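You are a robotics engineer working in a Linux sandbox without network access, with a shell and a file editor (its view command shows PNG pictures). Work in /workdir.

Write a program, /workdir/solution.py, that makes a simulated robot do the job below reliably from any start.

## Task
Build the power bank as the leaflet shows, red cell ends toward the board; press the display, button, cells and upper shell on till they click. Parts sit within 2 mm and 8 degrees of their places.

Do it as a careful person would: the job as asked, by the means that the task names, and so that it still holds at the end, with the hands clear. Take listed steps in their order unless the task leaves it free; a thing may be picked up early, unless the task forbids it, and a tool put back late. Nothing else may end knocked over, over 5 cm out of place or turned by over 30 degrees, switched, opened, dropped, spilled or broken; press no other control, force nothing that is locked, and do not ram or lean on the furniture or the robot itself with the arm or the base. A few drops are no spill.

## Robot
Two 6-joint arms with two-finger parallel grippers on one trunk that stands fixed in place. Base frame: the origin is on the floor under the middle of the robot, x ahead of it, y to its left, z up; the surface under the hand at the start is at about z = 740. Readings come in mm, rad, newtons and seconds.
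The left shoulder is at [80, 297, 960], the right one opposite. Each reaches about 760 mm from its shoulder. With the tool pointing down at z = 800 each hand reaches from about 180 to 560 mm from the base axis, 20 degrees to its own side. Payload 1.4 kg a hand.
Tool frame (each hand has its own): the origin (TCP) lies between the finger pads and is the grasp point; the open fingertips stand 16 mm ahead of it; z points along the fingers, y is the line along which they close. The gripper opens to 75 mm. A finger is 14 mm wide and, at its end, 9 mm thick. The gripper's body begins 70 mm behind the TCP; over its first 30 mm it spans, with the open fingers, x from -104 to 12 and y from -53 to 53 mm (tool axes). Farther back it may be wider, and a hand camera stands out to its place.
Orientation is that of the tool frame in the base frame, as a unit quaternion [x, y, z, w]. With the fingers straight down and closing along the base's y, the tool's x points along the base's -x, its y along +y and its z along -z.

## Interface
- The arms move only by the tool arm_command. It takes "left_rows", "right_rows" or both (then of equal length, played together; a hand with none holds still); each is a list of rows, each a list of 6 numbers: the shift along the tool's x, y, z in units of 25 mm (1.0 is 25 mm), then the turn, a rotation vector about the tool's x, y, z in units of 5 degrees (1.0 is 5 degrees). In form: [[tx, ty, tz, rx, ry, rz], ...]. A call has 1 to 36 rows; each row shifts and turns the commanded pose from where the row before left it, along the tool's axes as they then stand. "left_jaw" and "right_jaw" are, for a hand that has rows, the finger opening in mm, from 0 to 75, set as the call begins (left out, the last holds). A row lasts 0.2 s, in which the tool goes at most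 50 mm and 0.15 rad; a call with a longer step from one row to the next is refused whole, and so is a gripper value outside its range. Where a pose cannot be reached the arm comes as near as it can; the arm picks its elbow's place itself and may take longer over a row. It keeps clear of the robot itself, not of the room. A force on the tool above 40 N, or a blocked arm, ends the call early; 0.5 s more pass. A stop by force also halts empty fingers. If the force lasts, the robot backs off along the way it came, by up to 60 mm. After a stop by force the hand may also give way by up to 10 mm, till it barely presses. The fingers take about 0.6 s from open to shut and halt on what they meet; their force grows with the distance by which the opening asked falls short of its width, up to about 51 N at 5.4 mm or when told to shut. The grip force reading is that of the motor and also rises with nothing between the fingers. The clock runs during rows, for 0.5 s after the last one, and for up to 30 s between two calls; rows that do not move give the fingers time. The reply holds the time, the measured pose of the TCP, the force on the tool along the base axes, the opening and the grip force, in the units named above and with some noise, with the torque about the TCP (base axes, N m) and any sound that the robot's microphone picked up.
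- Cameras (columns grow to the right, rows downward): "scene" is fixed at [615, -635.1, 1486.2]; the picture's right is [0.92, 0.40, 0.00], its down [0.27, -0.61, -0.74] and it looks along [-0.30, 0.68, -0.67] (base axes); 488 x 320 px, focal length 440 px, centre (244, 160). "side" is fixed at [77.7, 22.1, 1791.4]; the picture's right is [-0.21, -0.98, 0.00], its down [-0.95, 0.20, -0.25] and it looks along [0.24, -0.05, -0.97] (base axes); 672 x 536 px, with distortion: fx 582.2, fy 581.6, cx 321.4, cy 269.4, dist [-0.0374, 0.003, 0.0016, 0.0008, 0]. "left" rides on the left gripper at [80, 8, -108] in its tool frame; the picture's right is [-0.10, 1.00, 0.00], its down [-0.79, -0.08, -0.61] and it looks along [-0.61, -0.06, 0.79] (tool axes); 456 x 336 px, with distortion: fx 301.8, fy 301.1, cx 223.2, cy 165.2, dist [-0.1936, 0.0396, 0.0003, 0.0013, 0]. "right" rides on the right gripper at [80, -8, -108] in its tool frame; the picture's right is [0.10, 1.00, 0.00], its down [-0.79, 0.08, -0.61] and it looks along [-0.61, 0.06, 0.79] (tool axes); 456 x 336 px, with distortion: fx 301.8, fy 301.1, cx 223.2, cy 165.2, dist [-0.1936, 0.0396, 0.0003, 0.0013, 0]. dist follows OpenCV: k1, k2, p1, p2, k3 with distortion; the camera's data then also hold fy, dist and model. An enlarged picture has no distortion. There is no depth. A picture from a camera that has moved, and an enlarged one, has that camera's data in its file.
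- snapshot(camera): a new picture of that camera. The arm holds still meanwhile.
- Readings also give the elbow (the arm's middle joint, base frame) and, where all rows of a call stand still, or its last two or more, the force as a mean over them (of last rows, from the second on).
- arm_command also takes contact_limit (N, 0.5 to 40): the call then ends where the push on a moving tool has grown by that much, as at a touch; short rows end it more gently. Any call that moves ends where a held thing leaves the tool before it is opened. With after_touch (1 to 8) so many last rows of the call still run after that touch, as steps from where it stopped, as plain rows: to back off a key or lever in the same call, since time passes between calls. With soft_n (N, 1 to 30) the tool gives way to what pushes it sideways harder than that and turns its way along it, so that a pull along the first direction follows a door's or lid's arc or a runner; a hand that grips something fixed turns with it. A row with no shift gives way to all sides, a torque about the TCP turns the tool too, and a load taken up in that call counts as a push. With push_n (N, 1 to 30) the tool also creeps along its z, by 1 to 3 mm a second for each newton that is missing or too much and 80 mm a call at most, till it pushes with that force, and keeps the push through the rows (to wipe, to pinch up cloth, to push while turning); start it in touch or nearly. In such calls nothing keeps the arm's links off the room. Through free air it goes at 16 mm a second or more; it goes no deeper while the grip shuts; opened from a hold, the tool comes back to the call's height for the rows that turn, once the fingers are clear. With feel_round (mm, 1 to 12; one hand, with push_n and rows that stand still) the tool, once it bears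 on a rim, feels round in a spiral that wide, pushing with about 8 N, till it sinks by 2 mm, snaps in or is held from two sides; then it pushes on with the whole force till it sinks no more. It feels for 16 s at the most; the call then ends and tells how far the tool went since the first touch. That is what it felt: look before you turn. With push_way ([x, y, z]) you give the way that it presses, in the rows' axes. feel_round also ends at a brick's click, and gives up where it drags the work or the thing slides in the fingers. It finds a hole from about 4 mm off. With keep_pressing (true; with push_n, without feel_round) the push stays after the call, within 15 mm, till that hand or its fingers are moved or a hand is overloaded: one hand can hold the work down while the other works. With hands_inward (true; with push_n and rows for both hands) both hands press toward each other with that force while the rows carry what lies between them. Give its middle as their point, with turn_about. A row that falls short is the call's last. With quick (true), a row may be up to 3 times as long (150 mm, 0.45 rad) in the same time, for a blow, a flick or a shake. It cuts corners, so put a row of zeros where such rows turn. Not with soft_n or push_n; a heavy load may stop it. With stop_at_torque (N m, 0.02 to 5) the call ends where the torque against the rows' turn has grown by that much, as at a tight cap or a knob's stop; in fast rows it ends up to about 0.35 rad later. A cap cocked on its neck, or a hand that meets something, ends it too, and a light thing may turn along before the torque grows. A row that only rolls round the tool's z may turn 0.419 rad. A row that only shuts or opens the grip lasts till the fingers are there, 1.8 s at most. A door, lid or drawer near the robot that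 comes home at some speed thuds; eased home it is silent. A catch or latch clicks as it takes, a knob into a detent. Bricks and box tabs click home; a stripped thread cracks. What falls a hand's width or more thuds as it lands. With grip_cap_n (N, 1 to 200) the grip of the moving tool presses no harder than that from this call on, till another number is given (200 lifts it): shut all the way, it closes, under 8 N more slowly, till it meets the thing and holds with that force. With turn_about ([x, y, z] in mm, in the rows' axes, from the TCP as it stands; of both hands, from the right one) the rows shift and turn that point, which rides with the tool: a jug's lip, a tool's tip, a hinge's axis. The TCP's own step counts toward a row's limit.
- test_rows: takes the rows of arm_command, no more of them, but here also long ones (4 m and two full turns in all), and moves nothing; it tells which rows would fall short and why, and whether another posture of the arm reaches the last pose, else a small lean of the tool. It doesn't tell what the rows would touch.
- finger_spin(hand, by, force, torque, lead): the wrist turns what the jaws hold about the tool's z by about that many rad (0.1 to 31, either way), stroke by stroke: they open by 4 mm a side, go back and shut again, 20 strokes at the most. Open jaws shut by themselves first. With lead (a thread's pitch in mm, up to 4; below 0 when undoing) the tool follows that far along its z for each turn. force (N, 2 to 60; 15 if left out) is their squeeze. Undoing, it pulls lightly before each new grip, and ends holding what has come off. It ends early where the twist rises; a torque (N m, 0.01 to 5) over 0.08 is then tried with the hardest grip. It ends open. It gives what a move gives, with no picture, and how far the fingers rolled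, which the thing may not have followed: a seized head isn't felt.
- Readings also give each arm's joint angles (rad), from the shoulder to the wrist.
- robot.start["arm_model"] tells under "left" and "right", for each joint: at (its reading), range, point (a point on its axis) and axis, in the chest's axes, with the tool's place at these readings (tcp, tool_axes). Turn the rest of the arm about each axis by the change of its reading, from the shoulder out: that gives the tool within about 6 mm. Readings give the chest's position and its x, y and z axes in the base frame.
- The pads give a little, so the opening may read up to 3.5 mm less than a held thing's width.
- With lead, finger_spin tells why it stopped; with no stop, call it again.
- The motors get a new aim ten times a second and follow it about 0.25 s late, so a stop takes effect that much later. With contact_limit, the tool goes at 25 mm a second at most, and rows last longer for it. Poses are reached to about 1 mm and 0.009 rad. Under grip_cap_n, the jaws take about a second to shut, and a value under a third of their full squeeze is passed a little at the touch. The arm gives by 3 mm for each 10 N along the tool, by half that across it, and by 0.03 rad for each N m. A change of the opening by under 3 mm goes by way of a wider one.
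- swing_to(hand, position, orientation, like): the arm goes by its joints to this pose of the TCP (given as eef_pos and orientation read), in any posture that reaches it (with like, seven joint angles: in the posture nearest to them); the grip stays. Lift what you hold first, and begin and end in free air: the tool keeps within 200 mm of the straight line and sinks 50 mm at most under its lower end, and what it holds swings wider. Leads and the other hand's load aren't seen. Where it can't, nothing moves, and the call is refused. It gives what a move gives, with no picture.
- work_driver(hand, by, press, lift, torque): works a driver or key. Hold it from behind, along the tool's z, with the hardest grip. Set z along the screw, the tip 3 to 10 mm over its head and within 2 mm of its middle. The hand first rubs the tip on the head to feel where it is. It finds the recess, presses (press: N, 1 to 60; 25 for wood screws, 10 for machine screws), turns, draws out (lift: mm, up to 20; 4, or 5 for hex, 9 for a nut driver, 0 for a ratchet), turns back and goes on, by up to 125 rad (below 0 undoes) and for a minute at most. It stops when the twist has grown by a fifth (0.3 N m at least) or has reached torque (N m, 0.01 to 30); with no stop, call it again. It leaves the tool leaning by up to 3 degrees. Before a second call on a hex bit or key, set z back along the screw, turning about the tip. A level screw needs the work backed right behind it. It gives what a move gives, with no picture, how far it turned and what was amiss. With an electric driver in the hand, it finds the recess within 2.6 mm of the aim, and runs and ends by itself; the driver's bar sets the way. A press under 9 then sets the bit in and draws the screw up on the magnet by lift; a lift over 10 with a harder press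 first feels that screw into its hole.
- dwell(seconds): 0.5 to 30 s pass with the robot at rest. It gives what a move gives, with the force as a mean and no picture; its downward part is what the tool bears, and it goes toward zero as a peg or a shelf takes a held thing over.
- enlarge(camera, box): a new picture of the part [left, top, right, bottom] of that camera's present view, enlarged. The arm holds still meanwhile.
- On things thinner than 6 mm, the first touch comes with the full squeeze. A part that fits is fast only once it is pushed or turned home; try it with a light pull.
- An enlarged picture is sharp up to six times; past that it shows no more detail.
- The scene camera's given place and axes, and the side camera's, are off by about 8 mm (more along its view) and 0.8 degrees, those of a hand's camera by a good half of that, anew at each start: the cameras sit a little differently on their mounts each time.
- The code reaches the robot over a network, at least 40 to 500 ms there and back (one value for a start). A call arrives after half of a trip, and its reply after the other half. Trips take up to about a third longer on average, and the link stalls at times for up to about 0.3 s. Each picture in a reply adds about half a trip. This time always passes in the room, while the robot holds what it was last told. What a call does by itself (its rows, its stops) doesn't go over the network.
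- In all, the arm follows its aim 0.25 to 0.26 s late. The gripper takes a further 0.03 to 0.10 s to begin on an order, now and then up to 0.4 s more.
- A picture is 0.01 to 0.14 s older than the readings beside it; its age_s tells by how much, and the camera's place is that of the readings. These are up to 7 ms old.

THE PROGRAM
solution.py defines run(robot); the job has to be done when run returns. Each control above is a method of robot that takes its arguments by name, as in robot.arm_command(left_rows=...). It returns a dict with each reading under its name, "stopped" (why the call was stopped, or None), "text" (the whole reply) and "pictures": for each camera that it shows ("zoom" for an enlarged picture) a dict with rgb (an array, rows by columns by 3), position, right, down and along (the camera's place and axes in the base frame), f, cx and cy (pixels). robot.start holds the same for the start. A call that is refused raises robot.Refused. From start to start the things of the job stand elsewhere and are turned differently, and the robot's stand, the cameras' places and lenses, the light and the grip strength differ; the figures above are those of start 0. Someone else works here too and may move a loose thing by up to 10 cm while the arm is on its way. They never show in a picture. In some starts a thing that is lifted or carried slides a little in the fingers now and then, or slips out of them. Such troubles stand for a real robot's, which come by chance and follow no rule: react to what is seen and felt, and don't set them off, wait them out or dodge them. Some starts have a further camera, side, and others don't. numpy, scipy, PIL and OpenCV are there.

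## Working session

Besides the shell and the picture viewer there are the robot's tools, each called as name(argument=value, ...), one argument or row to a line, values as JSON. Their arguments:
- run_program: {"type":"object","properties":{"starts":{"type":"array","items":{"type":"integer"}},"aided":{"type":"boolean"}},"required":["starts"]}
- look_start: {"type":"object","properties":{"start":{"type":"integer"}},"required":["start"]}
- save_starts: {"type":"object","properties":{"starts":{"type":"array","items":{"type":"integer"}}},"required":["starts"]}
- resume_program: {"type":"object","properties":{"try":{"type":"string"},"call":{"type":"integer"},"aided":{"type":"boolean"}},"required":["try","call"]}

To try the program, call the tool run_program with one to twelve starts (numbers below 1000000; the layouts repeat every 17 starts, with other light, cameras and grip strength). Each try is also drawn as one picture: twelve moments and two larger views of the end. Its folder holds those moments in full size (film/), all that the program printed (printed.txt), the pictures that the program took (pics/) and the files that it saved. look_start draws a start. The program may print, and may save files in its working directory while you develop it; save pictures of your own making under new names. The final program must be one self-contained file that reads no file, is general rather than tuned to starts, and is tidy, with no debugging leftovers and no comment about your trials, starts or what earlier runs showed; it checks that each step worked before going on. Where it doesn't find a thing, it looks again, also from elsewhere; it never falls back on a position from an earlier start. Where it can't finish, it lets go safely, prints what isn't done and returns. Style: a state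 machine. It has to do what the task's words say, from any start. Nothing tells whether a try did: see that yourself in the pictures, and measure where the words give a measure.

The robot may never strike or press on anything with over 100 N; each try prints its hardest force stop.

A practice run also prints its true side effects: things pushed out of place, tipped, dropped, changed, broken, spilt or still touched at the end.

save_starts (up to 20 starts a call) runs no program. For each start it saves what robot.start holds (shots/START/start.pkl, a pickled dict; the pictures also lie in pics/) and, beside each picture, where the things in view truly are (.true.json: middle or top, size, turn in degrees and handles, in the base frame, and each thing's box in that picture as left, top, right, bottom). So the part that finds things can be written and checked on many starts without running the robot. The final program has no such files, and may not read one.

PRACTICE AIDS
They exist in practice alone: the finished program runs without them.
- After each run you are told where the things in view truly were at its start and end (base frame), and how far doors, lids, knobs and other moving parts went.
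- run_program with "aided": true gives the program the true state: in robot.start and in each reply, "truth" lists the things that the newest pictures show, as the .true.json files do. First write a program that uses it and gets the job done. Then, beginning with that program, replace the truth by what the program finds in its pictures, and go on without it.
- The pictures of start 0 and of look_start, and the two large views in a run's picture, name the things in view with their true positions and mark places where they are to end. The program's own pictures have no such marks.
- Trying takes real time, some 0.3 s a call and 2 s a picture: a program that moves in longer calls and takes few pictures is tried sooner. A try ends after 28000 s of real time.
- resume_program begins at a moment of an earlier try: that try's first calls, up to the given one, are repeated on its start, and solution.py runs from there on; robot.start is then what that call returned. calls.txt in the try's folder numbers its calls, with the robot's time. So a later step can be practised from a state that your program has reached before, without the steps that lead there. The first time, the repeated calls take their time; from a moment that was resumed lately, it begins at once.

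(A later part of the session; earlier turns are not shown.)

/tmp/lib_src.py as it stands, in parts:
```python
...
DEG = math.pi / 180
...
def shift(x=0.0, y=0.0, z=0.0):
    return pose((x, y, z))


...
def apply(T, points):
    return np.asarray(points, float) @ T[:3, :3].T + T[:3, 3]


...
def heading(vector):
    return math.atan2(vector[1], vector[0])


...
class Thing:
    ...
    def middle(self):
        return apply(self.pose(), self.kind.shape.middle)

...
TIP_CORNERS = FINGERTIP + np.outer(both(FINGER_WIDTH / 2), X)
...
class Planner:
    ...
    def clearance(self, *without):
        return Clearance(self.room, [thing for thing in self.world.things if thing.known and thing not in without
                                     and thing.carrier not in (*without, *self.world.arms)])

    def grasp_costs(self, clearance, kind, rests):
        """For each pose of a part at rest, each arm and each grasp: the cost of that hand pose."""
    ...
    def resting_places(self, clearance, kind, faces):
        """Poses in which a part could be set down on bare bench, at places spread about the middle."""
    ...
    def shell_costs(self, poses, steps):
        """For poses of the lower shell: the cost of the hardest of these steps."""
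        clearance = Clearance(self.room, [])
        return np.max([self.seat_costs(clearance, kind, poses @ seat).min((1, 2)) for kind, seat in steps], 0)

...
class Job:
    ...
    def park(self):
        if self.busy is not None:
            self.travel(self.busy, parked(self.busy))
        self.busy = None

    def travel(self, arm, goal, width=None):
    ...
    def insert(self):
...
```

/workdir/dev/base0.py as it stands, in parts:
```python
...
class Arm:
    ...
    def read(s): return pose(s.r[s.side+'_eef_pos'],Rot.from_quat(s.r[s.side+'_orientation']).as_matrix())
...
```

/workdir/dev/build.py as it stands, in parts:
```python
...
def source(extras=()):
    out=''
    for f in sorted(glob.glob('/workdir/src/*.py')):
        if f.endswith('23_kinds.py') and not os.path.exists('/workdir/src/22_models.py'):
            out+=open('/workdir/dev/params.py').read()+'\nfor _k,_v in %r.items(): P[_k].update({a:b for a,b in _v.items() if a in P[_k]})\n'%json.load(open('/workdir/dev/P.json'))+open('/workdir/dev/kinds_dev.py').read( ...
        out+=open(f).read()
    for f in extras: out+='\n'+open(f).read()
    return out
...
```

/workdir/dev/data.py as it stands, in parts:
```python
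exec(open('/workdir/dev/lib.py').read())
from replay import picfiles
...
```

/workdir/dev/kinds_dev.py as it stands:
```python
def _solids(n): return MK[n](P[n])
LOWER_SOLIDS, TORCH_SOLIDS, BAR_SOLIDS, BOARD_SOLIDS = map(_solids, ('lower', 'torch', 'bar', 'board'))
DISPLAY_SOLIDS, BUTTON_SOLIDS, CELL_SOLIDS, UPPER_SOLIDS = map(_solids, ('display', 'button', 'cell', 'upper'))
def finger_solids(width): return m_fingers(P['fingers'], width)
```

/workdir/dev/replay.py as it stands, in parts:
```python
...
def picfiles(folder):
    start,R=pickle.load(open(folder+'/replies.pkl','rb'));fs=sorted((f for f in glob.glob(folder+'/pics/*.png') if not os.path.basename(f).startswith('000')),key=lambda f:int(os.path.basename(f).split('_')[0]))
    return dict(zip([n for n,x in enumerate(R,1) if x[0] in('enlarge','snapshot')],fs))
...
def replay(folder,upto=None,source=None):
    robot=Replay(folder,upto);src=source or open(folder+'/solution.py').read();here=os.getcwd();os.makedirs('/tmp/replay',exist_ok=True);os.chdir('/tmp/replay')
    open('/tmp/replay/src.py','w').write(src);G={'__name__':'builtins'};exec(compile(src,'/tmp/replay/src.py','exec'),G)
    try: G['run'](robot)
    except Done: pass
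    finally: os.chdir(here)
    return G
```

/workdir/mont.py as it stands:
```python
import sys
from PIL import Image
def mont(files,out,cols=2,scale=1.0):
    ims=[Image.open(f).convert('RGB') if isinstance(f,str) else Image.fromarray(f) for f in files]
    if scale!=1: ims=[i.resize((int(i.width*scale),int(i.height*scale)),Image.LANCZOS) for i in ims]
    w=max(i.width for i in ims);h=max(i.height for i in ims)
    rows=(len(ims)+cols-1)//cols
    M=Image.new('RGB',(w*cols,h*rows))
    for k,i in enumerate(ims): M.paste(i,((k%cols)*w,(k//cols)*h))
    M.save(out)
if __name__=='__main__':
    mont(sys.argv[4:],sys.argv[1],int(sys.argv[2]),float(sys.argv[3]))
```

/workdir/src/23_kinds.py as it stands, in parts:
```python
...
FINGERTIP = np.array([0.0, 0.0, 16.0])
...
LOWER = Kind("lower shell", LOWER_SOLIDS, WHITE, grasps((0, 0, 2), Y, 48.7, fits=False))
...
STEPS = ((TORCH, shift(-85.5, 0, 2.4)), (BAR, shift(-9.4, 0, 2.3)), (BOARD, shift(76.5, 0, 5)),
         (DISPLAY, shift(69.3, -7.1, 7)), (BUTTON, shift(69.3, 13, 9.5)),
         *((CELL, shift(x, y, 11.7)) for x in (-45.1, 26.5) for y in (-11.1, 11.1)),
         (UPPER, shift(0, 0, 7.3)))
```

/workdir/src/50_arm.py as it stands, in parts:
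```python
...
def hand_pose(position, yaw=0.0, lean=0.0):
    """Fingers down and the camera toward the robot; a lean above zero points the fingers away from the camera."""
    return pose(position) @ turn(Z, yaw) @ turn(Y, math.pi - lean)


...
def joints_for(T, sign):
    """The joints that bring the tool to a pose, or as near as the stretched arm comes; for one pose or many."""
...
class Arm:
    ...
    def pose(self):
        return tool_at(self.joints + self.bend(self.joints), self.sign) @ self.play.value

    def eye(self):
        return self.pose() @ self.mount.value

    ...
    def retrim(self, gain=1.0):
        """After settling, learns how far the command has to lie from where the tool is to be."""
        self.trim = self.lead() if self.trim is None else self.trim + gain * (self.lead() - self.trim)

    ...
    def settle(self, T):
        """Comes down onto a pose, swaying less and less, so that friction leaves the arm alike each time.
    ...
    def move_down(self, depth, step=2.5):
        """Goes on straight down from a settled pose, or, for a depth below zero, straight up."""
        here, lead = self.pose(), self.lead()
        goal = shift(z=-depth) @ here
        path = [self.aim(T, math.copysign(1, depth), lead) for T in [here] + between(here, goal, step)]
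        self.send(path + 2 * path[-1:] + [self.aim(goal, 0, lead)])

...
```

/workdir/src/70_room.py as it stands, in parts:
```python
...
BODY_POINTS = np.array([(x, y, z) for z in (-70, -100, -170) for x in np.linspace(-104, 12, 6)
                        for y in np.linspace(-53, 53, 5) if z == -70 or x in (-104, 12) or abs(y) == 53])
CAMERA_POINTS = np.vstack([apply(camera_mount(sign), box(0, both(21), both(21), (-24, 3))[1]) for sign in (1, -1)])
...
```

```bash
cd /workdir && cat dev/replay.py dev/hooks.py dev/build.py dev/n.sh dev/ov.py; cat dev/lib.py | head -60
```

```text
"""replay(folder): runs that folder's solution.py (or given source) on its recorded replies; returns its globals."""
import pickle,os,sys,glob,numpy as np
from PIL import Image
def picfiles(folder):
    start,R=pickle.load(open(folder+'/replies.pkl','rb'));fs=sorted((f for f in glob.glob(folder+'/pics/*.png') if not os.path.basename(f).startswith('000')),key=lambda f:int(os.path.basename(f).split('_')[0]))
    return dict(zip([n for n,x in enumerate(R,1) if x[0] in('enlarge','snapshot')],fs))
class Done(BaseException): pass
class Replay:
    class Refused(Exception): pass
    def __init__(s,folder,upto=None):
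        s.folder=os.path.abspath(folder);s.start,s.replies=pickle.load(open(folder+'/replies.pkl','rb'));s.n=0;s.files=picfiles(s.folder);s.upto=upto or len(s.replies)
    def __getattr__(s,name):
        def call(**k):
            if s.n>=s.upto: raise Done()
            was,args,r=s.replies[s.n];s.n+=1
            if was=='refused': raise s.Refused(r)
            if was!=name: print('diverged at',s.n,was,name);raise Done()
            r=dict(r,pictures={c:dict(p,rgb=np.array(Image.open(s.files[s.n]).convert('RGB'))) for c,p in r['pictures'].items()})
            return r
        return call
def replay(folder,upto=None,source=None):
    robot=Replay(folder,upto);src=source or open(folder+'/solution.py').read();here=os.getcwd();os.makedirs('/tmp/replay',exist_ok=True);os.chdir('/tmp/replay')
    open('/tmp/replay/src.py','w').write(src);G={'__name__':'builtins'};exec(compile(src,'/tmp/replay/src.py','exec'),G)
    try: G['run'](robot)
    except Done: pass
    finally: os.chdir(here)
    return G
# ---- development hooks ----
import pickle, time, os, traceback
NAMES={'white lower shell':LOWER,'black contact bar':BAR,'yellow torch module':TORCH,'green charger board':BOARD,'blue charge display':DISPLAY,'red button cap':BUTTON,'purple cell':CELL,'grey upper shell':UPPER}
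DEV=dict(calls=0,n=0,truth=[],log=[],replies=[],t0=time.time());NOTES=open('notes.txt','w')
def note(*a):
    def f(x):
        if isinstance(x,np.ndarray) and x.shape==(6,): return '[%.1f %.1f %.1f | %.1f %.1f %.1f]'%(*x[:3],*x[3:]/DEG)
        if isinstance(x,np.ndarray): return str(np.round(x,1).tolist())
        return '%.2f'%x if isinstance(x,float) else str(x)
    NOTES.write('%d %s\n'%(DEV['calls'],' '.join(map(f,a))));NOTES.flush()
class Proxy:
    def __init__(s,robot): s.robot=robot;s.start=robot.start;s.Refused=robot.Refused;DEV['truth']=robot.start.get('truth',[])
    def __getattr__(s,name):
        def call(**k):
            if DEV['calls']>DEV.get('cap',950): raise RuntimeError('call cap')
            try: r=getattr(s.robot,name)(**k)
            except s.Refused as e:
                DEV['calls']+=1;DEV['replies'].append(('refused',k,str(e)));note('REFUSED',name,str(e)[:200]);raise
            DEV['calls']+=1
            DEV['replies'].append((name,k,dict(r,pictures={c:{a:b for a,b in p.items() if a!='rgb'} for c,p in r.get('pictures',{}).items()})))
            if r.get('truth'):DEV['truth']=r['truth']
            extra=[l for l in r['text'].split('\n') if l and not l.startswith(('left_','right_','time_s','chest','left joints','right joints','truth'))]
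            if extra and name!='enlarge' and 'every row is in' not in r['text'] or any('heard' in l for l in extra):note('REPLY',r.get('stopped'),[l[:150] for l in extra])
            return r
        return call
def overlay(pic,items,others=(),text=''):
    im=np.clip(pic.rgb,0,255).astype('u1')
    for shape,T in items:
        o=find_outline(pic,shape,T,others)
        if not len(o.points): continue
        off,cl=find_edges(pic,o,3)
        for p,a,c in zip(o.pixels,off,cl):
            cv2.circle(im,tuple(int(round(v*16)) for v in p),12,(0,255,0) if abs(a)<1.3 and c>.15 else (255,0,255),-1,cv2.LINE_AA,4)
    cv2.putText(im,text,(4,14),0,0.5,(255,255,0),1)
    return im
def save_overlay(picture,shape,T,others,name,text):
    DEV['n']+=1;cv2.imwrite('m%03d_%d_%s.jpg'%(DEV['calls'],DEV['n'],name[:3]),overlay(picture,[(shape,T)],others,'%d %s %s'%(DEV['calls'],name,text))[...,::-1])
def record(world,arm,thing,picture,fit,ok,what):
    DEV['log'].append(dict(call=DEV['calls'],what=what,kind=thing.kind.name,ok=ok,support=fit.support,side=arm.side,balance=arm.balance,f=picture.f,centre=picture.centre,eye=picture.eye,T=fit.T,width=arm.width,hand=arm.pose(),me=world.things.index(thing),
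        seated=[world.things.index(t) for t in world.seated.values()],
        things=[(t.kind.name,t.pose(),'arm' if isinstance(t.carrier,Arm) else 'shell' if t.carrier else None) if t.known else None for t in world.things]))
_fit=fit_shape
def fit_shape(picture,shape,T,prior,spread,others=(),*a,**k):
    f=_fit(picture,shape,T,prior,spread,others,*a,**k);DEV['fit']=(f,shape,others,prior);DEV['fits']=DEV.get('fits',[])[-3:]+[f];return f
_take=World.take_in
def take_in(self,arm,thing,picture,fit):
    f,shape,others,prior=DEV['fit']
    save_overlay(picture,shape,fit.T,others,thing.kind.name,'%.2f %d'%(fit.support,fit.count));record(self,arm,thing,picture,fit,True,'take')
    note('  see',thing.kind.name,fit.support,fit.count,twist(inv(prior)@fit.T))
    _take(self,arm,thing,picture,fit)
World.take_in=take_in
_measure=World.measure
def measure(self,arm,thing,picture,*a,**k):
    ok=_measure(self,arm,thing,picture,*a,**k)
    if not ok:
        f,shape,others,prior=DEV['fit'];f=max(DEV['fits'][-2:],key=lambda f:f.support)
        save_overlay(picture,shape,f.T,others,thing.kind.name,'FAIL %.2f %d'%(f.support,f.count));record(self,arm,thing,picture,f,False,'measure')
        note('UNSEEN',thing.kind.name,f.support,f.count,twist(inv(prior)@f.T))
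    return ok
World.measure=measure
_rec=recognise
def recognise(picture,kind,shape,point,others):
    m=_rec(picture,kind,shape,point,others)
    note('  rec',kind.name,m.sure(),float(m.likeness),m.fit.support,m.fit.count,float(m.in_view),apply(m.fit.T,shape.middle),kind.face_down(m.fit.T))
    if not m.sure() and m.likeness>-1: save_overlay(picture,shape,m.fit.T,others,kind.name,'NO %.2f %.2f'%(m.likeness,m.fit.support))
    return m
_choose=Job.choose
def choose(self):
    if not self.tries:
        for t in self.world.things: note('THING',t.kind.name,*((t.middle(),heading(t.pose()[:3,0])/DEG,t.kind.face_down(t.pose())) if t.known else ['MISSING']))
        if DEV.get('survey_only'): return None
    return _choose(self)
Job.choose=choose
def run(robot):
    job=Job(Proxy(robot));DEV['job']=job
    try: job.run()
    except Exception: note(traceback.format_exc());print('CRASH',traceback.format_exc()[-300:])
    finally:
        for a in job.world.arms: note(a.side,'offsets',(a.offsets.value*1000).round().tolist(),'sag',a.sag.value*1000)
        note('real time',time.time()-DEV['t0']);pickle.dump(DEV['log'],open('log.pkl','wb'));pickle.dump((robot.start,DEV['replies']),open('replies.pkl','wb'))
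"""build.py [extra files]: src + dev models + extras -> solution.py"""
import glob,sys,json,os
def source(extras=()):
    out=''
    for f in sorted(glob.glob('/workdir/src/*.py')):
        if f.endswith('23_kinds.py') and not os.path.exists('/workdir/src/22_models.py'):
            out+=open('/workdir/dev/params.py').read()+'\nfor _k,_v in %r.items(): P[_k].update({a:b for a,b in _v.items() if a in P[_k]})\n'%json.load(open('/workdir/dev/P.json'))+open('/workdir/dev/kinds_dev.py').read()
        out+=open(f).read()
    for f in extras: out+='\n'+open(f).read()
    return out
if __name__=='__main__':
    s=source(sys.argv[1:]).rstrip('\n')+'\n';compile(s,'solution.py','exec');open('/workdir/solution.py','w').write(s)
#!/bin/bash
# n.sh run from to : notes without the detail lines
grep -v "  see\|  rec\|THING" /workdir/runs/$1/notes.txt | awk -v a=${2:-0} -v b=${3:-99999} '$1>=a && $1<=b' | cut -c1-${4:-150}
import sys,glob;sys.path.insert(0,'/workdir')
from mont import mont
import os
for f in glob.glob('/workdir/tmp/*'):os.remove(f)
d=glob.glob('/workdir/runs/%s'%sys.argv[1])[0]
from replay import picfiles
fs=[f for c in sys.argv[2:] for f in (sorted(glob.glob('%s/m%03d_*'%(d,int(c)))) or [picfiles(d)[int(c)]])]
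mont(fs,'/workdir/tmp/a.png',min(4,len(fs)),1)
import pickle,sys,time,glob,os,json
from PIL import Image
sys.path.insert(0,'/workdir')
from mont import mont
from scipy.optimize import least_squares
sys.path.insert(0,'/workdir/dev');import build
open('/tmp/lib_src.py','w').write(build.source());exec(compile(build.source(),'/tmp/lib_src.py','exec'))
exec(open('/workdir/dev/params.py').read())
np.set_printoptions(precision=2,suppress=True,linewidth=170)
def campose(p):
    U,_,V=np.linalg.svd(np.c_[p['right'],p['down'],p['along']]);return pose(p['position'],U@V)
def truth_pose(t):
    n=NAMES[t['name']];T=pose(t['centre'],rot(Z*t['yaw']*DEG))
    return T if n=='cell' else T@shift(z=-t['size'][2]/2)
def draw(pic,items,scale=1,others=(),text=''):
    im=cv2.resize(np.clip(pic.rgb,0,255).astype('u1'),None,fx=scale,fy=scale,interpolation=cv2.INTER_CUBIC)
    for k,(shape,T) in enumerate(items):
        o=find_outline(pic,shape,T,[x for j,x in enumerate(items) if j!=k]+list(others))
        if not len(o.points): continue
        off,cl=find_edges(pic,o,3)
        for p,a,c in zip(o.pixels,off,cl):
            cv2.circle(im,tuple(int(round(v*16)) for v in (p+.5)*scale-.5),14,(0,255,0) if abs(a)<1.3 and c>.15 else (255,0,255),-1,cv2.LINE_AA,4)
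    cv2.putText(im,text,(4,14),0,0.5,(255,255,0),1)
    return im
def mount(sg):
    p=np.array([80,8*sg,-108.]);al=unit(np.array([0,0,-4.])-p);r=unit(np.cross(Z,-al)*1.0);r=r*np.sign(r[1]);return pose(p,np.c_[r,np.cross(al,r),al])
if os.path.exists('/workdir/dev/P.json'):
    for _k,_v in json.load(open('/workdir/dev/P.json')).items(): P[_k].update({a:b for a,b in _v.items() if a in P[_k]})
def saveP(): json.dump({k:{a:round(float(b),3) for a,b in v.items()} for k,v in P.items()},open('/workdir/dev/P.json','w'))
def loadpic(f):
    d=json.load(open(f.replace('.png','.json')));d['rgb']=np.array(Image.open(f).convert('RGB'));return d
def bundle(make,p,sig,views,poses,psig,reaches=(6,4,3,3,2,2),verbose=True):
    """views: (picture, pose index, extra args, others). p is updated in place; sig: name->prior sigma."""
    names=list(sig);p0=dict(p);n=len(names);poses=list(poses);prior=list(poses)
    for reach in reaches:
        cache={};rows=[];
        for pic,k,ex,others in views:
            if ex not in cache:
                sh=Shape(make(p,*ex));D=[]
                for a in names:
                    q=dict(p);q[a]+=1e-3;D.append((np.vstack([x for _,x in make(q,*ex)])-sh.points)/1e-3)
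                cache[ex]=sh,np.array(D)
            sh,D=cache[ex];o=find_outline(pic,sh,poses[k],others,spacing=3)
            if not len(o.points):continue
            off,cl=find_edges(pic,o,reach);sl,sc=edge_slopes(pic,poses[k],o)
            dp=D[:,o.edges[:,0]]*(1-o.places)[:,None]+D[:,o.edges[:,1]]*o.places[:,None]
            J=np.zeros((len(off),n+6*len(poses)));J[:,:n]=np.einsum('aij,ij->ia',dp,sl[:,:3]);J[:,n+6*k:n+6*k+6]=sl
            rows.append((J,off,cl,sc))
        J,off,cl,sc=map(np.concatenate,zip(*rows));noise=np.hypot(.45,.04*sc);w=np.clip(cl/.4,0,1)**2/(3*noise)**2
        K=np.r_[[sig[a] for a in names],np.tile(psig,len(poses))]**-2.;stray=np.r_[[p[a]-p0[a] for a in names],np.concatenate([twist(inv(a)@b) for a,b in zip(prior,poses)])]
        st=np.zeros(len(K))
        for width in np.geomspace(max(reach,2),max(reach/3,1),5):
            r=w/(1+((off-J@st)/(width*noise/.6))**2)**2;H=J.T@(J*r[:,None])+np.diag(K);st=np.linalg.solve(H,J.T@(r*off)-K*stray)
        for a,d in zip(names,st):p[a]+=d
        poses=[T@untwist(st[n+6*k:n+6*k+6]) for k,T in enumerate(poses)]
        res=off-J@st;g=(abs(res)<2.2*noise)&(cl>.15)
    sd=np.sqrt(np.diag(np.linalg.inv(H)))
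    if verbose: print('support %.2f rms %.2f'%(g.mean(),res[g].std()),' '.join('%s=%.2f(%.2f)'%(a,p[a],s) for a,s in zip(names,sd)))
    return poses
```

```bash
cd /workdir && cat > dev/snap.py <<'EOF'
"""snap.py RUN [upto]: replays a run and pickles the state (room, things, arms) to /workdir/snaps/RUN_upto.pkl; load(name) rebuilds a Job in the present source."""
import sys,pickle,os,types
sys.path.insert(0,'/workdir/dev')
import numpy as np
def save(run,upto=None):
    from replay import replay
    G=replay('/workdir/runs/'+run,upto);job=G['DEV']['job'];w=job.world
    S=dict(run=run,room={k:getattr(job.room,k) for k in('bench','ground','inside')},nodes=[n.value for n in w.belief.nodes],cov=w.belief.cov,
           things=[(t.known,None if t.carrier is None else 'shell' if t.carrier is w.shell else t.carrier.side) for t in w.things],
           seated={k:w.things.index(t) for k,t in w.seated.items()},arms=[dict(joints=a.joints,command=a.command,trim=a.trim,balance=a.balance,width=a.width) for a in w.arms],
           start=job.robot.start)
    os.makedirs('/workdir/snaps',exist_ok=True);pickle.dump(S,open('/workdir/snaps/%s_%s.pkl'%(run,upto or 'end'),'wb'))
def load(name,G):
    S=pickle.load(open('/workdir/snaps/%s.pkl'%name,'rb'))
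    job=G['Job'](types.SimpleNamespace(start=S['start'],Refused=Exception));w=job.world
    for k,v in S['room'].items(): setattr(job.room,k,v)
    job.room.drawn=True
    for n,v in zip(w.belief.nodes,S['nodes']): n.value=v
    w.belief.cov=S['cov']
    for t,(known,c) in zip(w.things,S['things']): t.known=known;t.carrier={None:None,'shell':w.shell,'left':w.arms[0],'right':w.arms[1]}[c]
    for k,i in S['seated'].items(): w.seated[k]=w.things[i]
    for a,d in zip(w.arms,S['arms']): a.__dict__.update(d)
    return job
if __name__=='__main__': save(sys.argv[1],int(sys.argv[2]) if len(sys.argv)>2 else None)
EOF
(time python3 dev/snap.py 019_start6 > /dev/null; python3 dev/snap.py 019_start7 >/dev/null) 2>&1 | tail -4; time python3 dev/snap.py 019_start15 | tail -2; ls snaps; grep THING runs/019_start{6,7,15,4}/notes.txt | cut -d' ' -f1,3- | sed 's/runs.019_start//; s/notes.txt//'
```

```text
real	0m33.436s
user	0m36.801s
sys	0m1.445s
Not done, as the contact bar is out of reach. Still to be fitted: contact bar, board, display, button, cell, cell, cell, cell, upper shell.
019_start15_end.pkl
019_start6_end.pkl
019_start7_end.pkl
6/:83 lower shell [439.5, 57.1, 747.3] 88.32 [-0.0, -0.0, -1.0]
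6/:83 upper shell [524.5, 374.8, 748.2] 32.65 [-0.0, -0.0, -1.0]
6/:83 board [519.9, -201.9, 743.8] 147.27 [-0.0, -0.0, -1.0]
6/:83 torch [710.5, 126.5, 749.5] -49.34 [-0.0, -0.0, -1.0]
6/:83 cell [524.7, 55.9, 750.8] 45.36 [-0.0, -0.0, -1.0]
6/:83 cell [485.6, 243.1, 749.1] -18.19 [-0.0, -0.0, -1.0]
6/:83 cell [679.6, 215.3, 752.8] -51.11 [-0.0, -0.0, -1.0]
6/:83 cell [638.9, -57.7, 752.1] -58.33 [-0.0, -0.0, -1.0]
6/:83 display [495.9, -109.8, 747.6] -52.71 [-0.0, -0.0, -1.0]
6/:83 contact bar [705.8, 4.9, 748.7] -72.20 [-0.0, -0.0, -1.0]
6/:83 button [611.8, 196.7, 751.0] 9.04 [-0.0, -0.0, -1.0]
7/:97 lower shell MISSING
7/:97 upper shell [554.2, 160.7, 748.1] 42.62 [-0.0, -0.0, -1.0]
7/:97 board [381.1, 9.7, 744.3] -39.98 [-0.0, -0.0, -1.0]
7/:97 torch [319.5, -16.3, 748.4] 80.84 [-0.0, -0.0, -1.0]
7/:97 cell [568.7, 33.8, 750.7] 119.60 [-0.0, -0.0, -1.0]
7/:97 cell [499.5, -147.2, 752.5] -64.66 [-0.0, -0.0, -1.0]
7/:97 cell [702.1, 137.8, 748.8] -48.16 [-0.0, -0.0, -1.0]
7/:97 cell [284.1, -182.0, 749.1] -11.61 [-0.0, -0.0, -1.0]
7/:97 display [381.5, -269.5, 750.7] -53.85 [-0.0, -0.0, -1.0]
7/:97 contact bar [346.2, -98.8, 748.0] 77.41 [-0.0, -0.0, -1.0]
7/:97 button [348.7, -402.6, 747.5] 1.08 [-0.0, -0.0, -1.0]
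15/:89 lower shell [492.4, 152.2, 747.6] 85.81 [-0.0, -0.0, -1.0]
15/:89 upper shell [406.3, 427.6, 748.0] 119.37 [-0.0, -0.0, -1.0]
15/:89 board [609.5, 50.6, 747.3] -79.36 [-0.0, -0.0, -1.0]
15/:89 torch [492.2, 3.7, 748.6] -133.90 [-0.0, -0.0, -1.0]
15/:89 cell [409.7, 193.1, 749.3] 74.11 [-0.0, -0.0, -1.0]
15/:89 cell [392.0, 278.1, 749.1] 41.09 [-0.0, -0.0, -1.0]
15/:89 cell [506.6, -76.8, 749.0] -13.15 [-0.0, -0.0, -1.0]
15/:89 cell [546.1, 437.4, 749.1] -96.89 [-0.0, -0.0, -1.0]
15/:89 display [597.7, 145.5, 750.6] -49.05 [-0.0, -0.0, -1.0]
15/:89 contact bar [709.3, -38.3, 749.1] 135.10 [-0.0, -0.0, -1.0]
15/:89 button [642.5, 113.5, 751.2] 3.49 [-0.0, -0.0, -1.0]
4/:71 lower shell [434.1, 33.5, 747.7] -132.44 [-0.0, -0.0, -1.0]
4/:71 upper shell [668.5, 195.8, 748.1] 145.91 [-0.0, -0.0, -1.0]
4/:71 board [461.3, -95.4, 746.7] -76.87 [-0.0, -0.0, -1.0]
4/:71 torch [300.0, -185.5, 748.5] 46.54 [-0.0, -0.0, -1.0]
4/:71 cell [275.7, -28.1, 748.8] 85.87 [-0.0, -0.0, -1.0]
4/:71 cell [514.5, 194.0, 749.1] 98.28 [-0.0, -0.0, -1.0]
4/:71 cell [708.6, 34.7, 751.0] 49.47 [-0.0, -0.0, -1.0]
4/:71 cell [592.3, -109.5, 751.8] -108.49 [-0.0, -0.0, -1.0]
4/:71 display [653.5, -82.6, 746.9] 167.65 [-0.0, -0.0, -1.0]
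4/:71 contact bar MISSING
4/:71 button [363.1, -70.2, 747.8] 0.06 [-0.0, -0.0, -1.0]
real	1m0.691s
user	1m9.798s
sys	0m1.211s
```

```bash
cd /workdir && rm -f tmp/* && cat > dev/p1.py <<'EOF'
exec(open('/workdir/dev/lib.py').read())
import snap
def drawroom(job,name):
    r=job.room;c=job.planner.clearance()
    im=np.zeros((*r.bench.shape,3),'u1');im[:]=(90,90,90);im[r.bench]=(200,200,200);im[r.ground>741]=(60,120,220);im[r.inside>0]=(160,60,60);im[c.near>0]=(255,255,0)
    for x in range(100,900,100): im[x//2,::4]=255
    for y in range(-600,640,100): im[::4,(y+640)//2]=255
    im=np.ascontiguousarray(im[::-1,::-1]);cv2.putText(im,name,(4,14),0,0.5,(255,255,0),1);return im
if __name__=='__main__':
    ims=[]
    for n in (6,7,15):
        job=snap.load('019_start%d_end'%n,globals());ims.append(drawroom(job,str(n)))
        if n==7:
            P_=job.planner;sh=job.shell;print(sh.middle(),heading(sh.pose()[:3,0])/DEG,P_.shell_costs(sh.pose()[None],STEPS))
            cl=P_.clearance(sh);pl=P_.resting_places(cl,LOWER,LOWER.faces);print(len(pl),np.sort(P_.shell_costs(pl,STEPS))[:20])
            print(P_.grasp_costs(cl,LOWER,sh.pose()[None]))
            for a in job.world.arms:
                for g in LOWER.grasps: print(joints_for(sh.pose()@g.G,a.sign),joints_for(shift(z=50)@sh.pose()@g.G,a.sign))
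    mont(ims,'/workdir/tmp/a.png',3,1)
EOF
python3 dev/p1.py
```

```text
[461.19  44.89 748.59] 136.233706082728 [inf]
6 [ 1.55  2.    2.    4.72 53.65 57.91]
[[[ inf 4.37]
  [ inf  inf]]]
[-0.55  0.85  1.52  0.77  0.   -2.92] [-0.55  0.76  1.47  0.91  0.   -2.92]
[-0.58  1.25  0.74  1.16  0.    0.18] [-0.58  1.21  0.62  1.31  0.    0.18]
[ 0.79  1.33  0.58  1.23 -0.   -1.58] [ 0.79  1.33  0.38  1.44 -0.   -1.58]
[0.63 1.49 0.24 1.41 0.   1.39] [0.63 1.4  0.24 1.5  0.   1.39]
```

View /workdir/tmp/a.png

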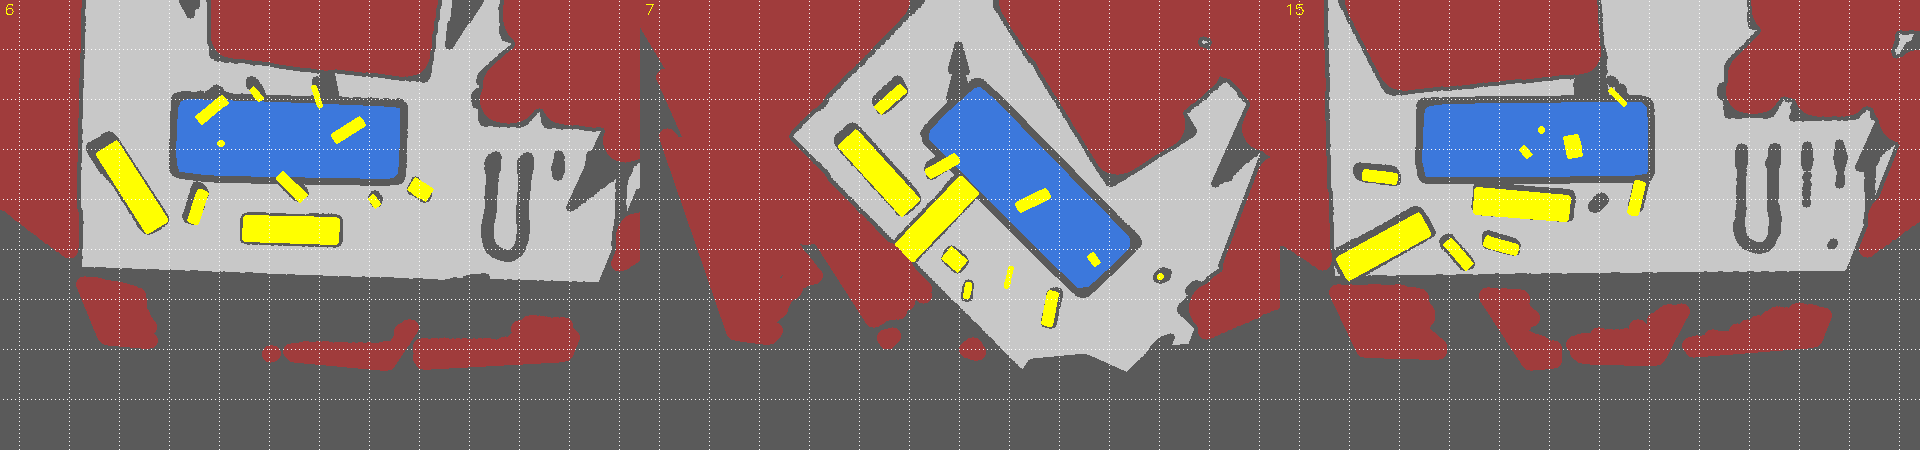

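```bash
cd /workdir && dev/n.sh 019_start7 80 110; grep -v THING runs/019_start7/notes.txt | grep "lower" | head -20 | cut -c1-170; cat runs/019_start7/printed.txt
```

```text
107 MOVE lower shell left 0 True inf
109 left offsets [0.0, 8.0, -12.0, 30.0, 17.0, 27.0] sag [5.0, 1.7, 0.7, 0.6]
109 right offsets [-14.0, -14.0, 6.0, 12.0, -5.0, -14.0] sag [0.5, 0.3, 0.2, 2.1]
109 real time 276.34
7   rec lower shell False 0.63 0.29 17 0.94 [617.2, -351.3, 747.5] [-0.0, -0.0, -1.0]
8   rec lower shell False 0.63 0.28 16 0.92 [617.3, -351.3, 747.6] [-0.0, -0.0, -1.0]
9   rec lower shell False 0.64 0.00 0 1.00 [243.6, 125.0, 747.5] [-0.0, -0.0, -1.0]
10   rec lower shell False 0.63 0.28 13 0.85 [618.5, -351.9, 747.2] [-0.0, -0.0, -1.0]
11   rec lower shell False 0.64 0.31 16 0.93 [618.5, -351.9, 747.6] [-0.0, -0.0, -1.0]
38   rec lower shell False 0.77 0.00 0 0.52 [765.8, 245.6, 747.4] [-0.0, -0.0, -1.0]
39   rec lower shell False 0.66 0.00 0 0.85 [676.7, -254.0, 747.6] [-0.0, -0.0, -1.0]
40   rec lower shell False 0.67 0.00 0 0.85 [659.3, -259.3, 747.6] [-0.0, -0.0, -1.0]
41   rec lower shell False 0.43 0.07 3 0.44 [578.3, 5.4, 748.7] [-0.0, -0.0, -1.0]
42   rec lower shell False 0.95 0.92 120 0.60 [463.7, 52.5, 746.4] [-0.0, -0.0, -1.0]
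54   rec lower shell False 0.95 0.97 120 0.34 [467.3, 51.9, 748.5] [-0.0, -0.0, -1.0]
55   rec lower shell False 0.95 0.96 108 0.34 [467.2, 52.0, 748.7] [-0.0, -0.0, -1.0]
56   rec lower shell False 0.58 0.00 0 1.00 [751.0, -204.8, 747.6] [-0.0, -0.0, -1.0]
69   rec lower shell False 0.16 0.00 0 0.20 [348.3, -548.2, 747.6] [-0.0, -0.0, -1.0]
70   rec lower shell False -1.00 0.00 0 0.00 [0.0, 0.0, 7.5] [-0.0, -0.0, -1.0]
81   rec lower shell False 0.79 0.09 7 0.97 [596.1, -364.2, 747.6] [-0.0, -0.0, -1.0]
82   rec lower shell False 0.76 0.01 1 0.88 [702.4, -214.7, 747.6] [-0.0, -0.0, -1.0]
83   rec lower shell False 0.81 0.00 0 0.65 [806.7, -576.0, 747.6] [-0.0, -0.0, -1.0]
84   rec lower shell False 0.83 0.00 0 0.69 [802.4, -578.5, 747.6] [-0.0, -0.0, -1.0]
85   rec lower shell False -1.00 0.00 0 0.00 [0.0, 0.0, 7.5] [-0.0, -0.0, -1.0]
Not done, as the lower shell is out of reach. Still to be fitted: torch, contact bar, board, display, button, cell, cell, cell, cell, upper shell.
```

```bash
cd /workdir && rm -f tmp/* && python3 - <<'EOF'
import sys;sys.path.insert(0,'dev')
from replay import picfiles
from mont import mont
import glob
f6=picfiles('runs/019_start6');f15=picfiles('runs/019_start15')
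import pickle
print([k for k in f6][:90])
fs=sorted(glob.glob('runs/019_start6/m0*_*tor.jpg')+glob.glob('runs/019_start6/m0*_*con.jpg')+glob.glob('runs/019_start15/m*_*con.jpg'))
print(fs)
mont([f6[39],f6[38]]+fs[:6],'tmp/a.png',4,1)
EOF
```

```text
[5, 6, 7, 8, 9, 10, 11, 12, 13, 14, 15, 16, 17, 18, 19, 20, 21, 22, 23, 24, 25, 26, 27, 28, 29, 30, 31, 34, 35, 36, 37, 38, 39, 40, 41, 42, 43, 44, 45, 46, 47, 48, 51, 52, 53, 54, 55, 56, 57, 58, 63, 64, 65, 66, 69, 70, 71, 72, 73, 74, 75, 78, 79, 80, 81, 82, 83]
['runs/019_start15/m024_17_con.jpg', 'runs/019_start15/m025_18_con.jpg', 'runs/019_start15/m026_19_con.jpg', 'runs/019_start15/m027_20_con.jpg', 'runs/019_start15/m028_21_con.jpg', 'runs/019_start15/m029_22_con.jpg', 'runs/019_start15/m030_23_con.jpg', 'runs/019_start15/m048_37_con.jpg', 'runs/019_start15/m049_38_con.jpg', 'runs/019_start15/m050_39_con.jpg', 'runs/019_start15/m051_40_con.jpg', 'runs/019_start15/m052_41_con.jpg', 'runs/019_start15/m053_42_con.jpg', 'runs/019_start15/m054_43_con.jpg', 'runs/019_start15/m055_44_con.jpg', 'runs/019_start15/m067_53_con.jpg', 'runs/019_start15/m081_58_con.jpg', 'runs/019_start15/m088_62_con.jpg', 'runs/019_start6/m018_12_tor.jpg', 'runs/019_start6/m040_29_tor.jpg', 'runs/019_start6/m046_35_con.jpg', 'runs/019_start6/m047_36_con.jpg', 'runs/019_start6/m048_37_con.jpg', 'runs/019_start6/m052_38_tor.jpg', 'runs/019_start6/m056_42_con.jpg', 'runs/019_start6/m079_53_tor.jpg']
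```

View /workdir/tmp/a.png

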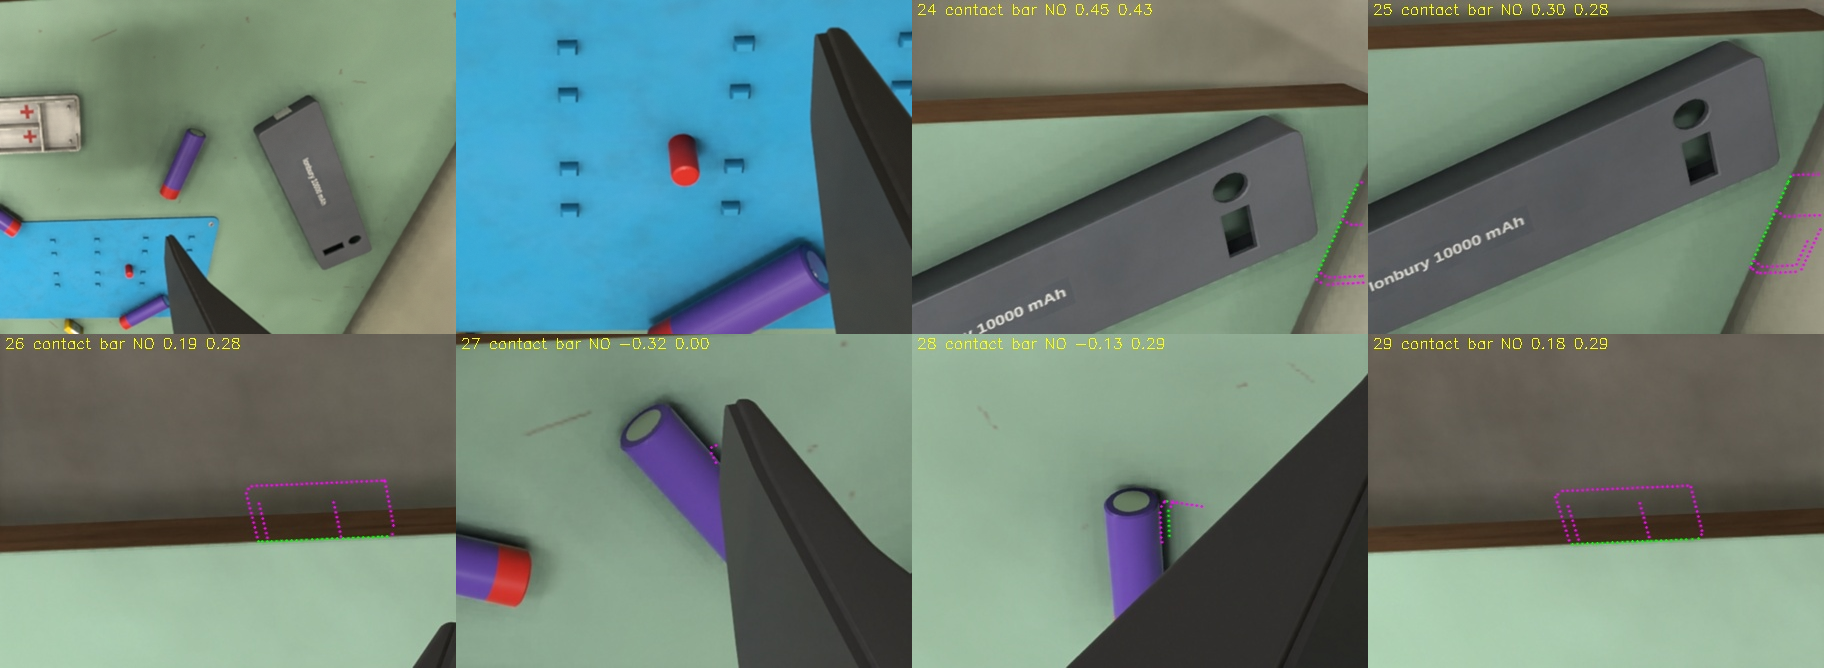

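```bash
cd /workdir && cat > dev/e7.py <<'EOF'
def choose(self):
    arm=self.world.arms[1]
    for lean in (40,54,60,66):
        T=lambda h:pose((620,-200,740+h))@hand_pose((0,0,0),10*DEG,lean*DEG)@shift(*-FINGERTIP)
        h0={40:14,54:22,60:38,66:54}[lean]
        self.travel(arm,T(h0+30),30);arm.settle(T(h0));arm.retrim()
        for k in range(14):
            arm.move_down(2.5)
            H=arm.pose();print(lean,k,'tip %.1f camlow %.1f camc %.1f body %.1f lean %.1f F %.1f'%(apply(H,TIP_CORNERS)[:,2].min()-740,apply(H,CAMERA_POINTS)[:,2].min()-740,arm.eye()[2,3]-740,apply(H,BODY_POINTS)[:,2].min()-740,math.atan2(-H[2,0],-H[2,2])/DEG,arm.push))
            if arm.push>14:break
        arm.move_down(-60,6)
    self.park()
Job.choose=choose
EOF
python3 dev/build.py dev/hooks.py dev/e7.py
```

```text
(no output)
```

run_program(
  starts=[15],
)

```text
start 15: the program ran to its end; ended at 233 s after 157 calls; force stops 0; side effects: none; picture: runs/020_start15/film.png
truly, at the start (base frame, mm): white lower shell middle [491.0, 150.0, 747.0], turned 85.0 degrees; black contact bar middle [704.0, -41.0, 750.0], turned -45.0 degrees; yellow torch module middle [489.0, 2.0, 748.0], turned -134.0 degrees; green charger board middle [606.0, 48.0, 747.0], turned -80.0 degrees; blue charge display middle [595.0, 142.0, 750.0], turned 130.0 degrees; red button cap middle [639.0, 110.0, 751.0], turned -109.0 degrees; purple cell middle [547.0, 432.0, 749.0], turned -97.0 degrees; purple cell middle [503.0, -78.0, 749.0], turned -13.0 degrees; purple cell middle [393.0, 276.0, 749.0], turned 41.0 degrees; purple cell middle [409.0, 191.0, 749.0], turned 74.0 degrees; grey upper shell middle [412.0, 424.0, 748.0], turned 118.0 degrees; red test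 lead middle [470.0, -310.0, 743.0]; red banana plug middle [579.0, -342.0, 745.0], turned -90.0 degrees; black banana plug middle [580.0, -408.0, 745.0], turned -90.0 degrees; red banana plug middle [579.0, -278.0, 745.0], turned -90.0 degrees
truly, at the end (base frame, mm): white lower shell middle [491.0, 150.0, 747.0], turned 85.0 degrees; black contact bar middle [704.0, -41.0, 750.0], turned -45.0 degrees; yellow torch module middle [489.0, 2.0, 748.0], turned -134.0 degrees; green charger board middle [606.0, 48.0, 747.0], turned -80.0 degrees; blue charge display middle [595.0, 142.0, 750.0], turned 130.0 degrees; red button cap middle [639.0, 110.0, 751.0], turned -109.0 degrees; purple cell middle [547.0, 432.0, 749.0], turned -97.0 degrees; purple cell middle [503.0, -78.0, 749.0], turned -13.0 degrees; purple cell middle [393.0, 276.0, 749.0], turned 41.0 degrees; purple cell middle [409.0, 191.0, 749.0], turned 74.0 degrees; grey upper shell middle [412.0, 424.0, 748.0], turned 118.0 degrees
amlow -0.6 camc 22.6 body 55.3 lean 54.0 F 0.3
54 3 tip 8.3 camlow -1.7 camc 21.6 body 54.5 lean 54.2 F 0.1
54 4 tip 7.8 camlow -3.9 camc 19.6 body 53.3 lean 54.7 F 1.3
54 5 tip 2.7 camlow -8.3 camc 15.1 body 48.5 lean 54.5 F 0.9
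54 6 tip 2.3 camlow -9.0 camc 14.5 body 48.0 lean 54.6 F 2.4
54 7 tip 2.5 camlow -9.7 camc 13.9 body 47.8 lean 54.9 F 1.8
54 8 tip 2.4 camlow -10.4 camc 13.2 body 47.4 lean 55.1 F 3.0
54 9 tip 2.2 camlow -11.1 camc 12.6 body 47.0 lean 55.3 F 6.2
54 10 tip 2.2 camlow -11.1 camc 12.6 body 47.0 lean 55.3 F 8.5
54 11 tip 1.1 camlow -11.9 camc 11.8 body 46.0 lean 55.2 F 9.8
54 12 tip 1.1 camlow -11.9 camc 11.8 body 46.0 lean 55.2 F 11.5
54 13 tip 1.4 camlow -11.7 camc 12.0 body 46.3 lean 55.3 F 13.2
60 0 tip 31.6 camlow 3.1 camc 28.9 body 69.4 lean 60.5 F -0.4
60 1 tip 27.2 camlow -0.2 camc 25.4 body 65.5 lean 60.1 F 1.8
60 2 tip 23.9 camlow -3.0 camc 22.6 body 62.4 lean 60.0 F -0.9
60 3 tip 24.4 camlow -3.3 camc 22.4 body 62.6 lean 60.3 F 0.8
60 4 tip 19.2 camlow -8.2 camc 17.5 body 57.5 lean 60.2 F 0.3
60 5 tip 17.5 camlow -10.4 camc 15.3 body 55.6 lean 60.3 F 0.4
60 6 tip 17.2 camlow -10.7 camc 15.0 body 55.2 lean 60.3 F 2.5
60 7 tip 17.2 camlow -10.7 camc 15.0 body 55.2 lean 60.3 F 4.4
60 8 tip 16.1 camlow -11.5 camc 14.2 body 54.3 lean 60.2 F 6.2
60 9 tip 16.6 camlow -11.1 camc 14.5 body 54.8 lean 60.3 F 8.5
60 10 tip 16.6 camlow -11.2 camc 14.5 body 54.7 lean 60.3 F 10.1
60 11 tip 15.1 camlow -12.0 camc 13.6 body 53.6 lean 60.0 F 11.8
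60 12 tip 15.4 camlow -11.7 camc 13.9 body 53.9 lean 60.0 F 14.0
60 13 tip 14.3 camlow -12.0 camc 13.5 body 53.2 lean 59.8 F 16.3
66 0 tip 48.8 camlow 5.0 camc 32.7 body 79.2 lean 65.9 F 1.6
66 1 tip 45.1 camlow 1.6 camc 29.2 body 75.5 lean 65.8 F -0.8
66 2 tip 43.2 camlow -0.6 camc 27.0 body 73.6 lean 65.9 F -0.1
66 3 tip 40.4 camlow -3.1 camc 24.6 body 71.0 lean 65.8 F 0.1
66 4 tip 38.8 camlow -4.9 camc 22.8 body 69.1 lean 65.8 F 1.5
66 5 tip 34.4 camlow -8.8 camc 18.8 body 65.0 lean 65.7 F -0.2
66 6 tip 33.1 camlow -10.9 camc 16.8 body 63.3 lean 65.9 F 1.2
66 7 tip 33.8 camlow -10.5 camc 17.3 body 64.0 lean 66.1 F 1.0
66 8 tip 33.8 camlow -10.5 camc 17.3 body 64.0 lean 66.1 F 3.0
66 9 tip 33.3 camlow -10.9 camc 16.9 body 63.5 lean 66.0 F 6.2
66 10 tip 32.9 camlow -11.0 camc 16.7 body 63.3 lean 65.9 F 9.2
66 11 tip 33.5 camlow -10.6 camc 17.1 body 63.8 lean 66.0 F 10.2
66 12 tip 32.4 camlow -11.3 camc 16.4 body 62.9 lean 65.8 F 11.4
66 13 tip 32.4 camlow -11.3 camc 16.4 body 62.8 lean 65.8 F 16.7
```

```bash
cd /workdir && rm -f tmp/* && ls runs/020_start15/film | head -20 && python3 - <<'EOF'
from PIL import Image
import glob
fs=sorted(glob.glob('runs/020_start15/film/*'))
print(Image.open(fs[0]).size)
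from mont import mont
mont([fs[k] for k in (2,6,8,10)],'tmp/a.png',2,1)
EOF
```

```text
00_0s.png
01_17s.png
02_30s.png
03_47s.png
04_66s.png
05_88s.png
06_99s.png
07_123s.png
08_146s.png
09_179s.png
10_200s.png
11_233s.png
(640, 400)
```

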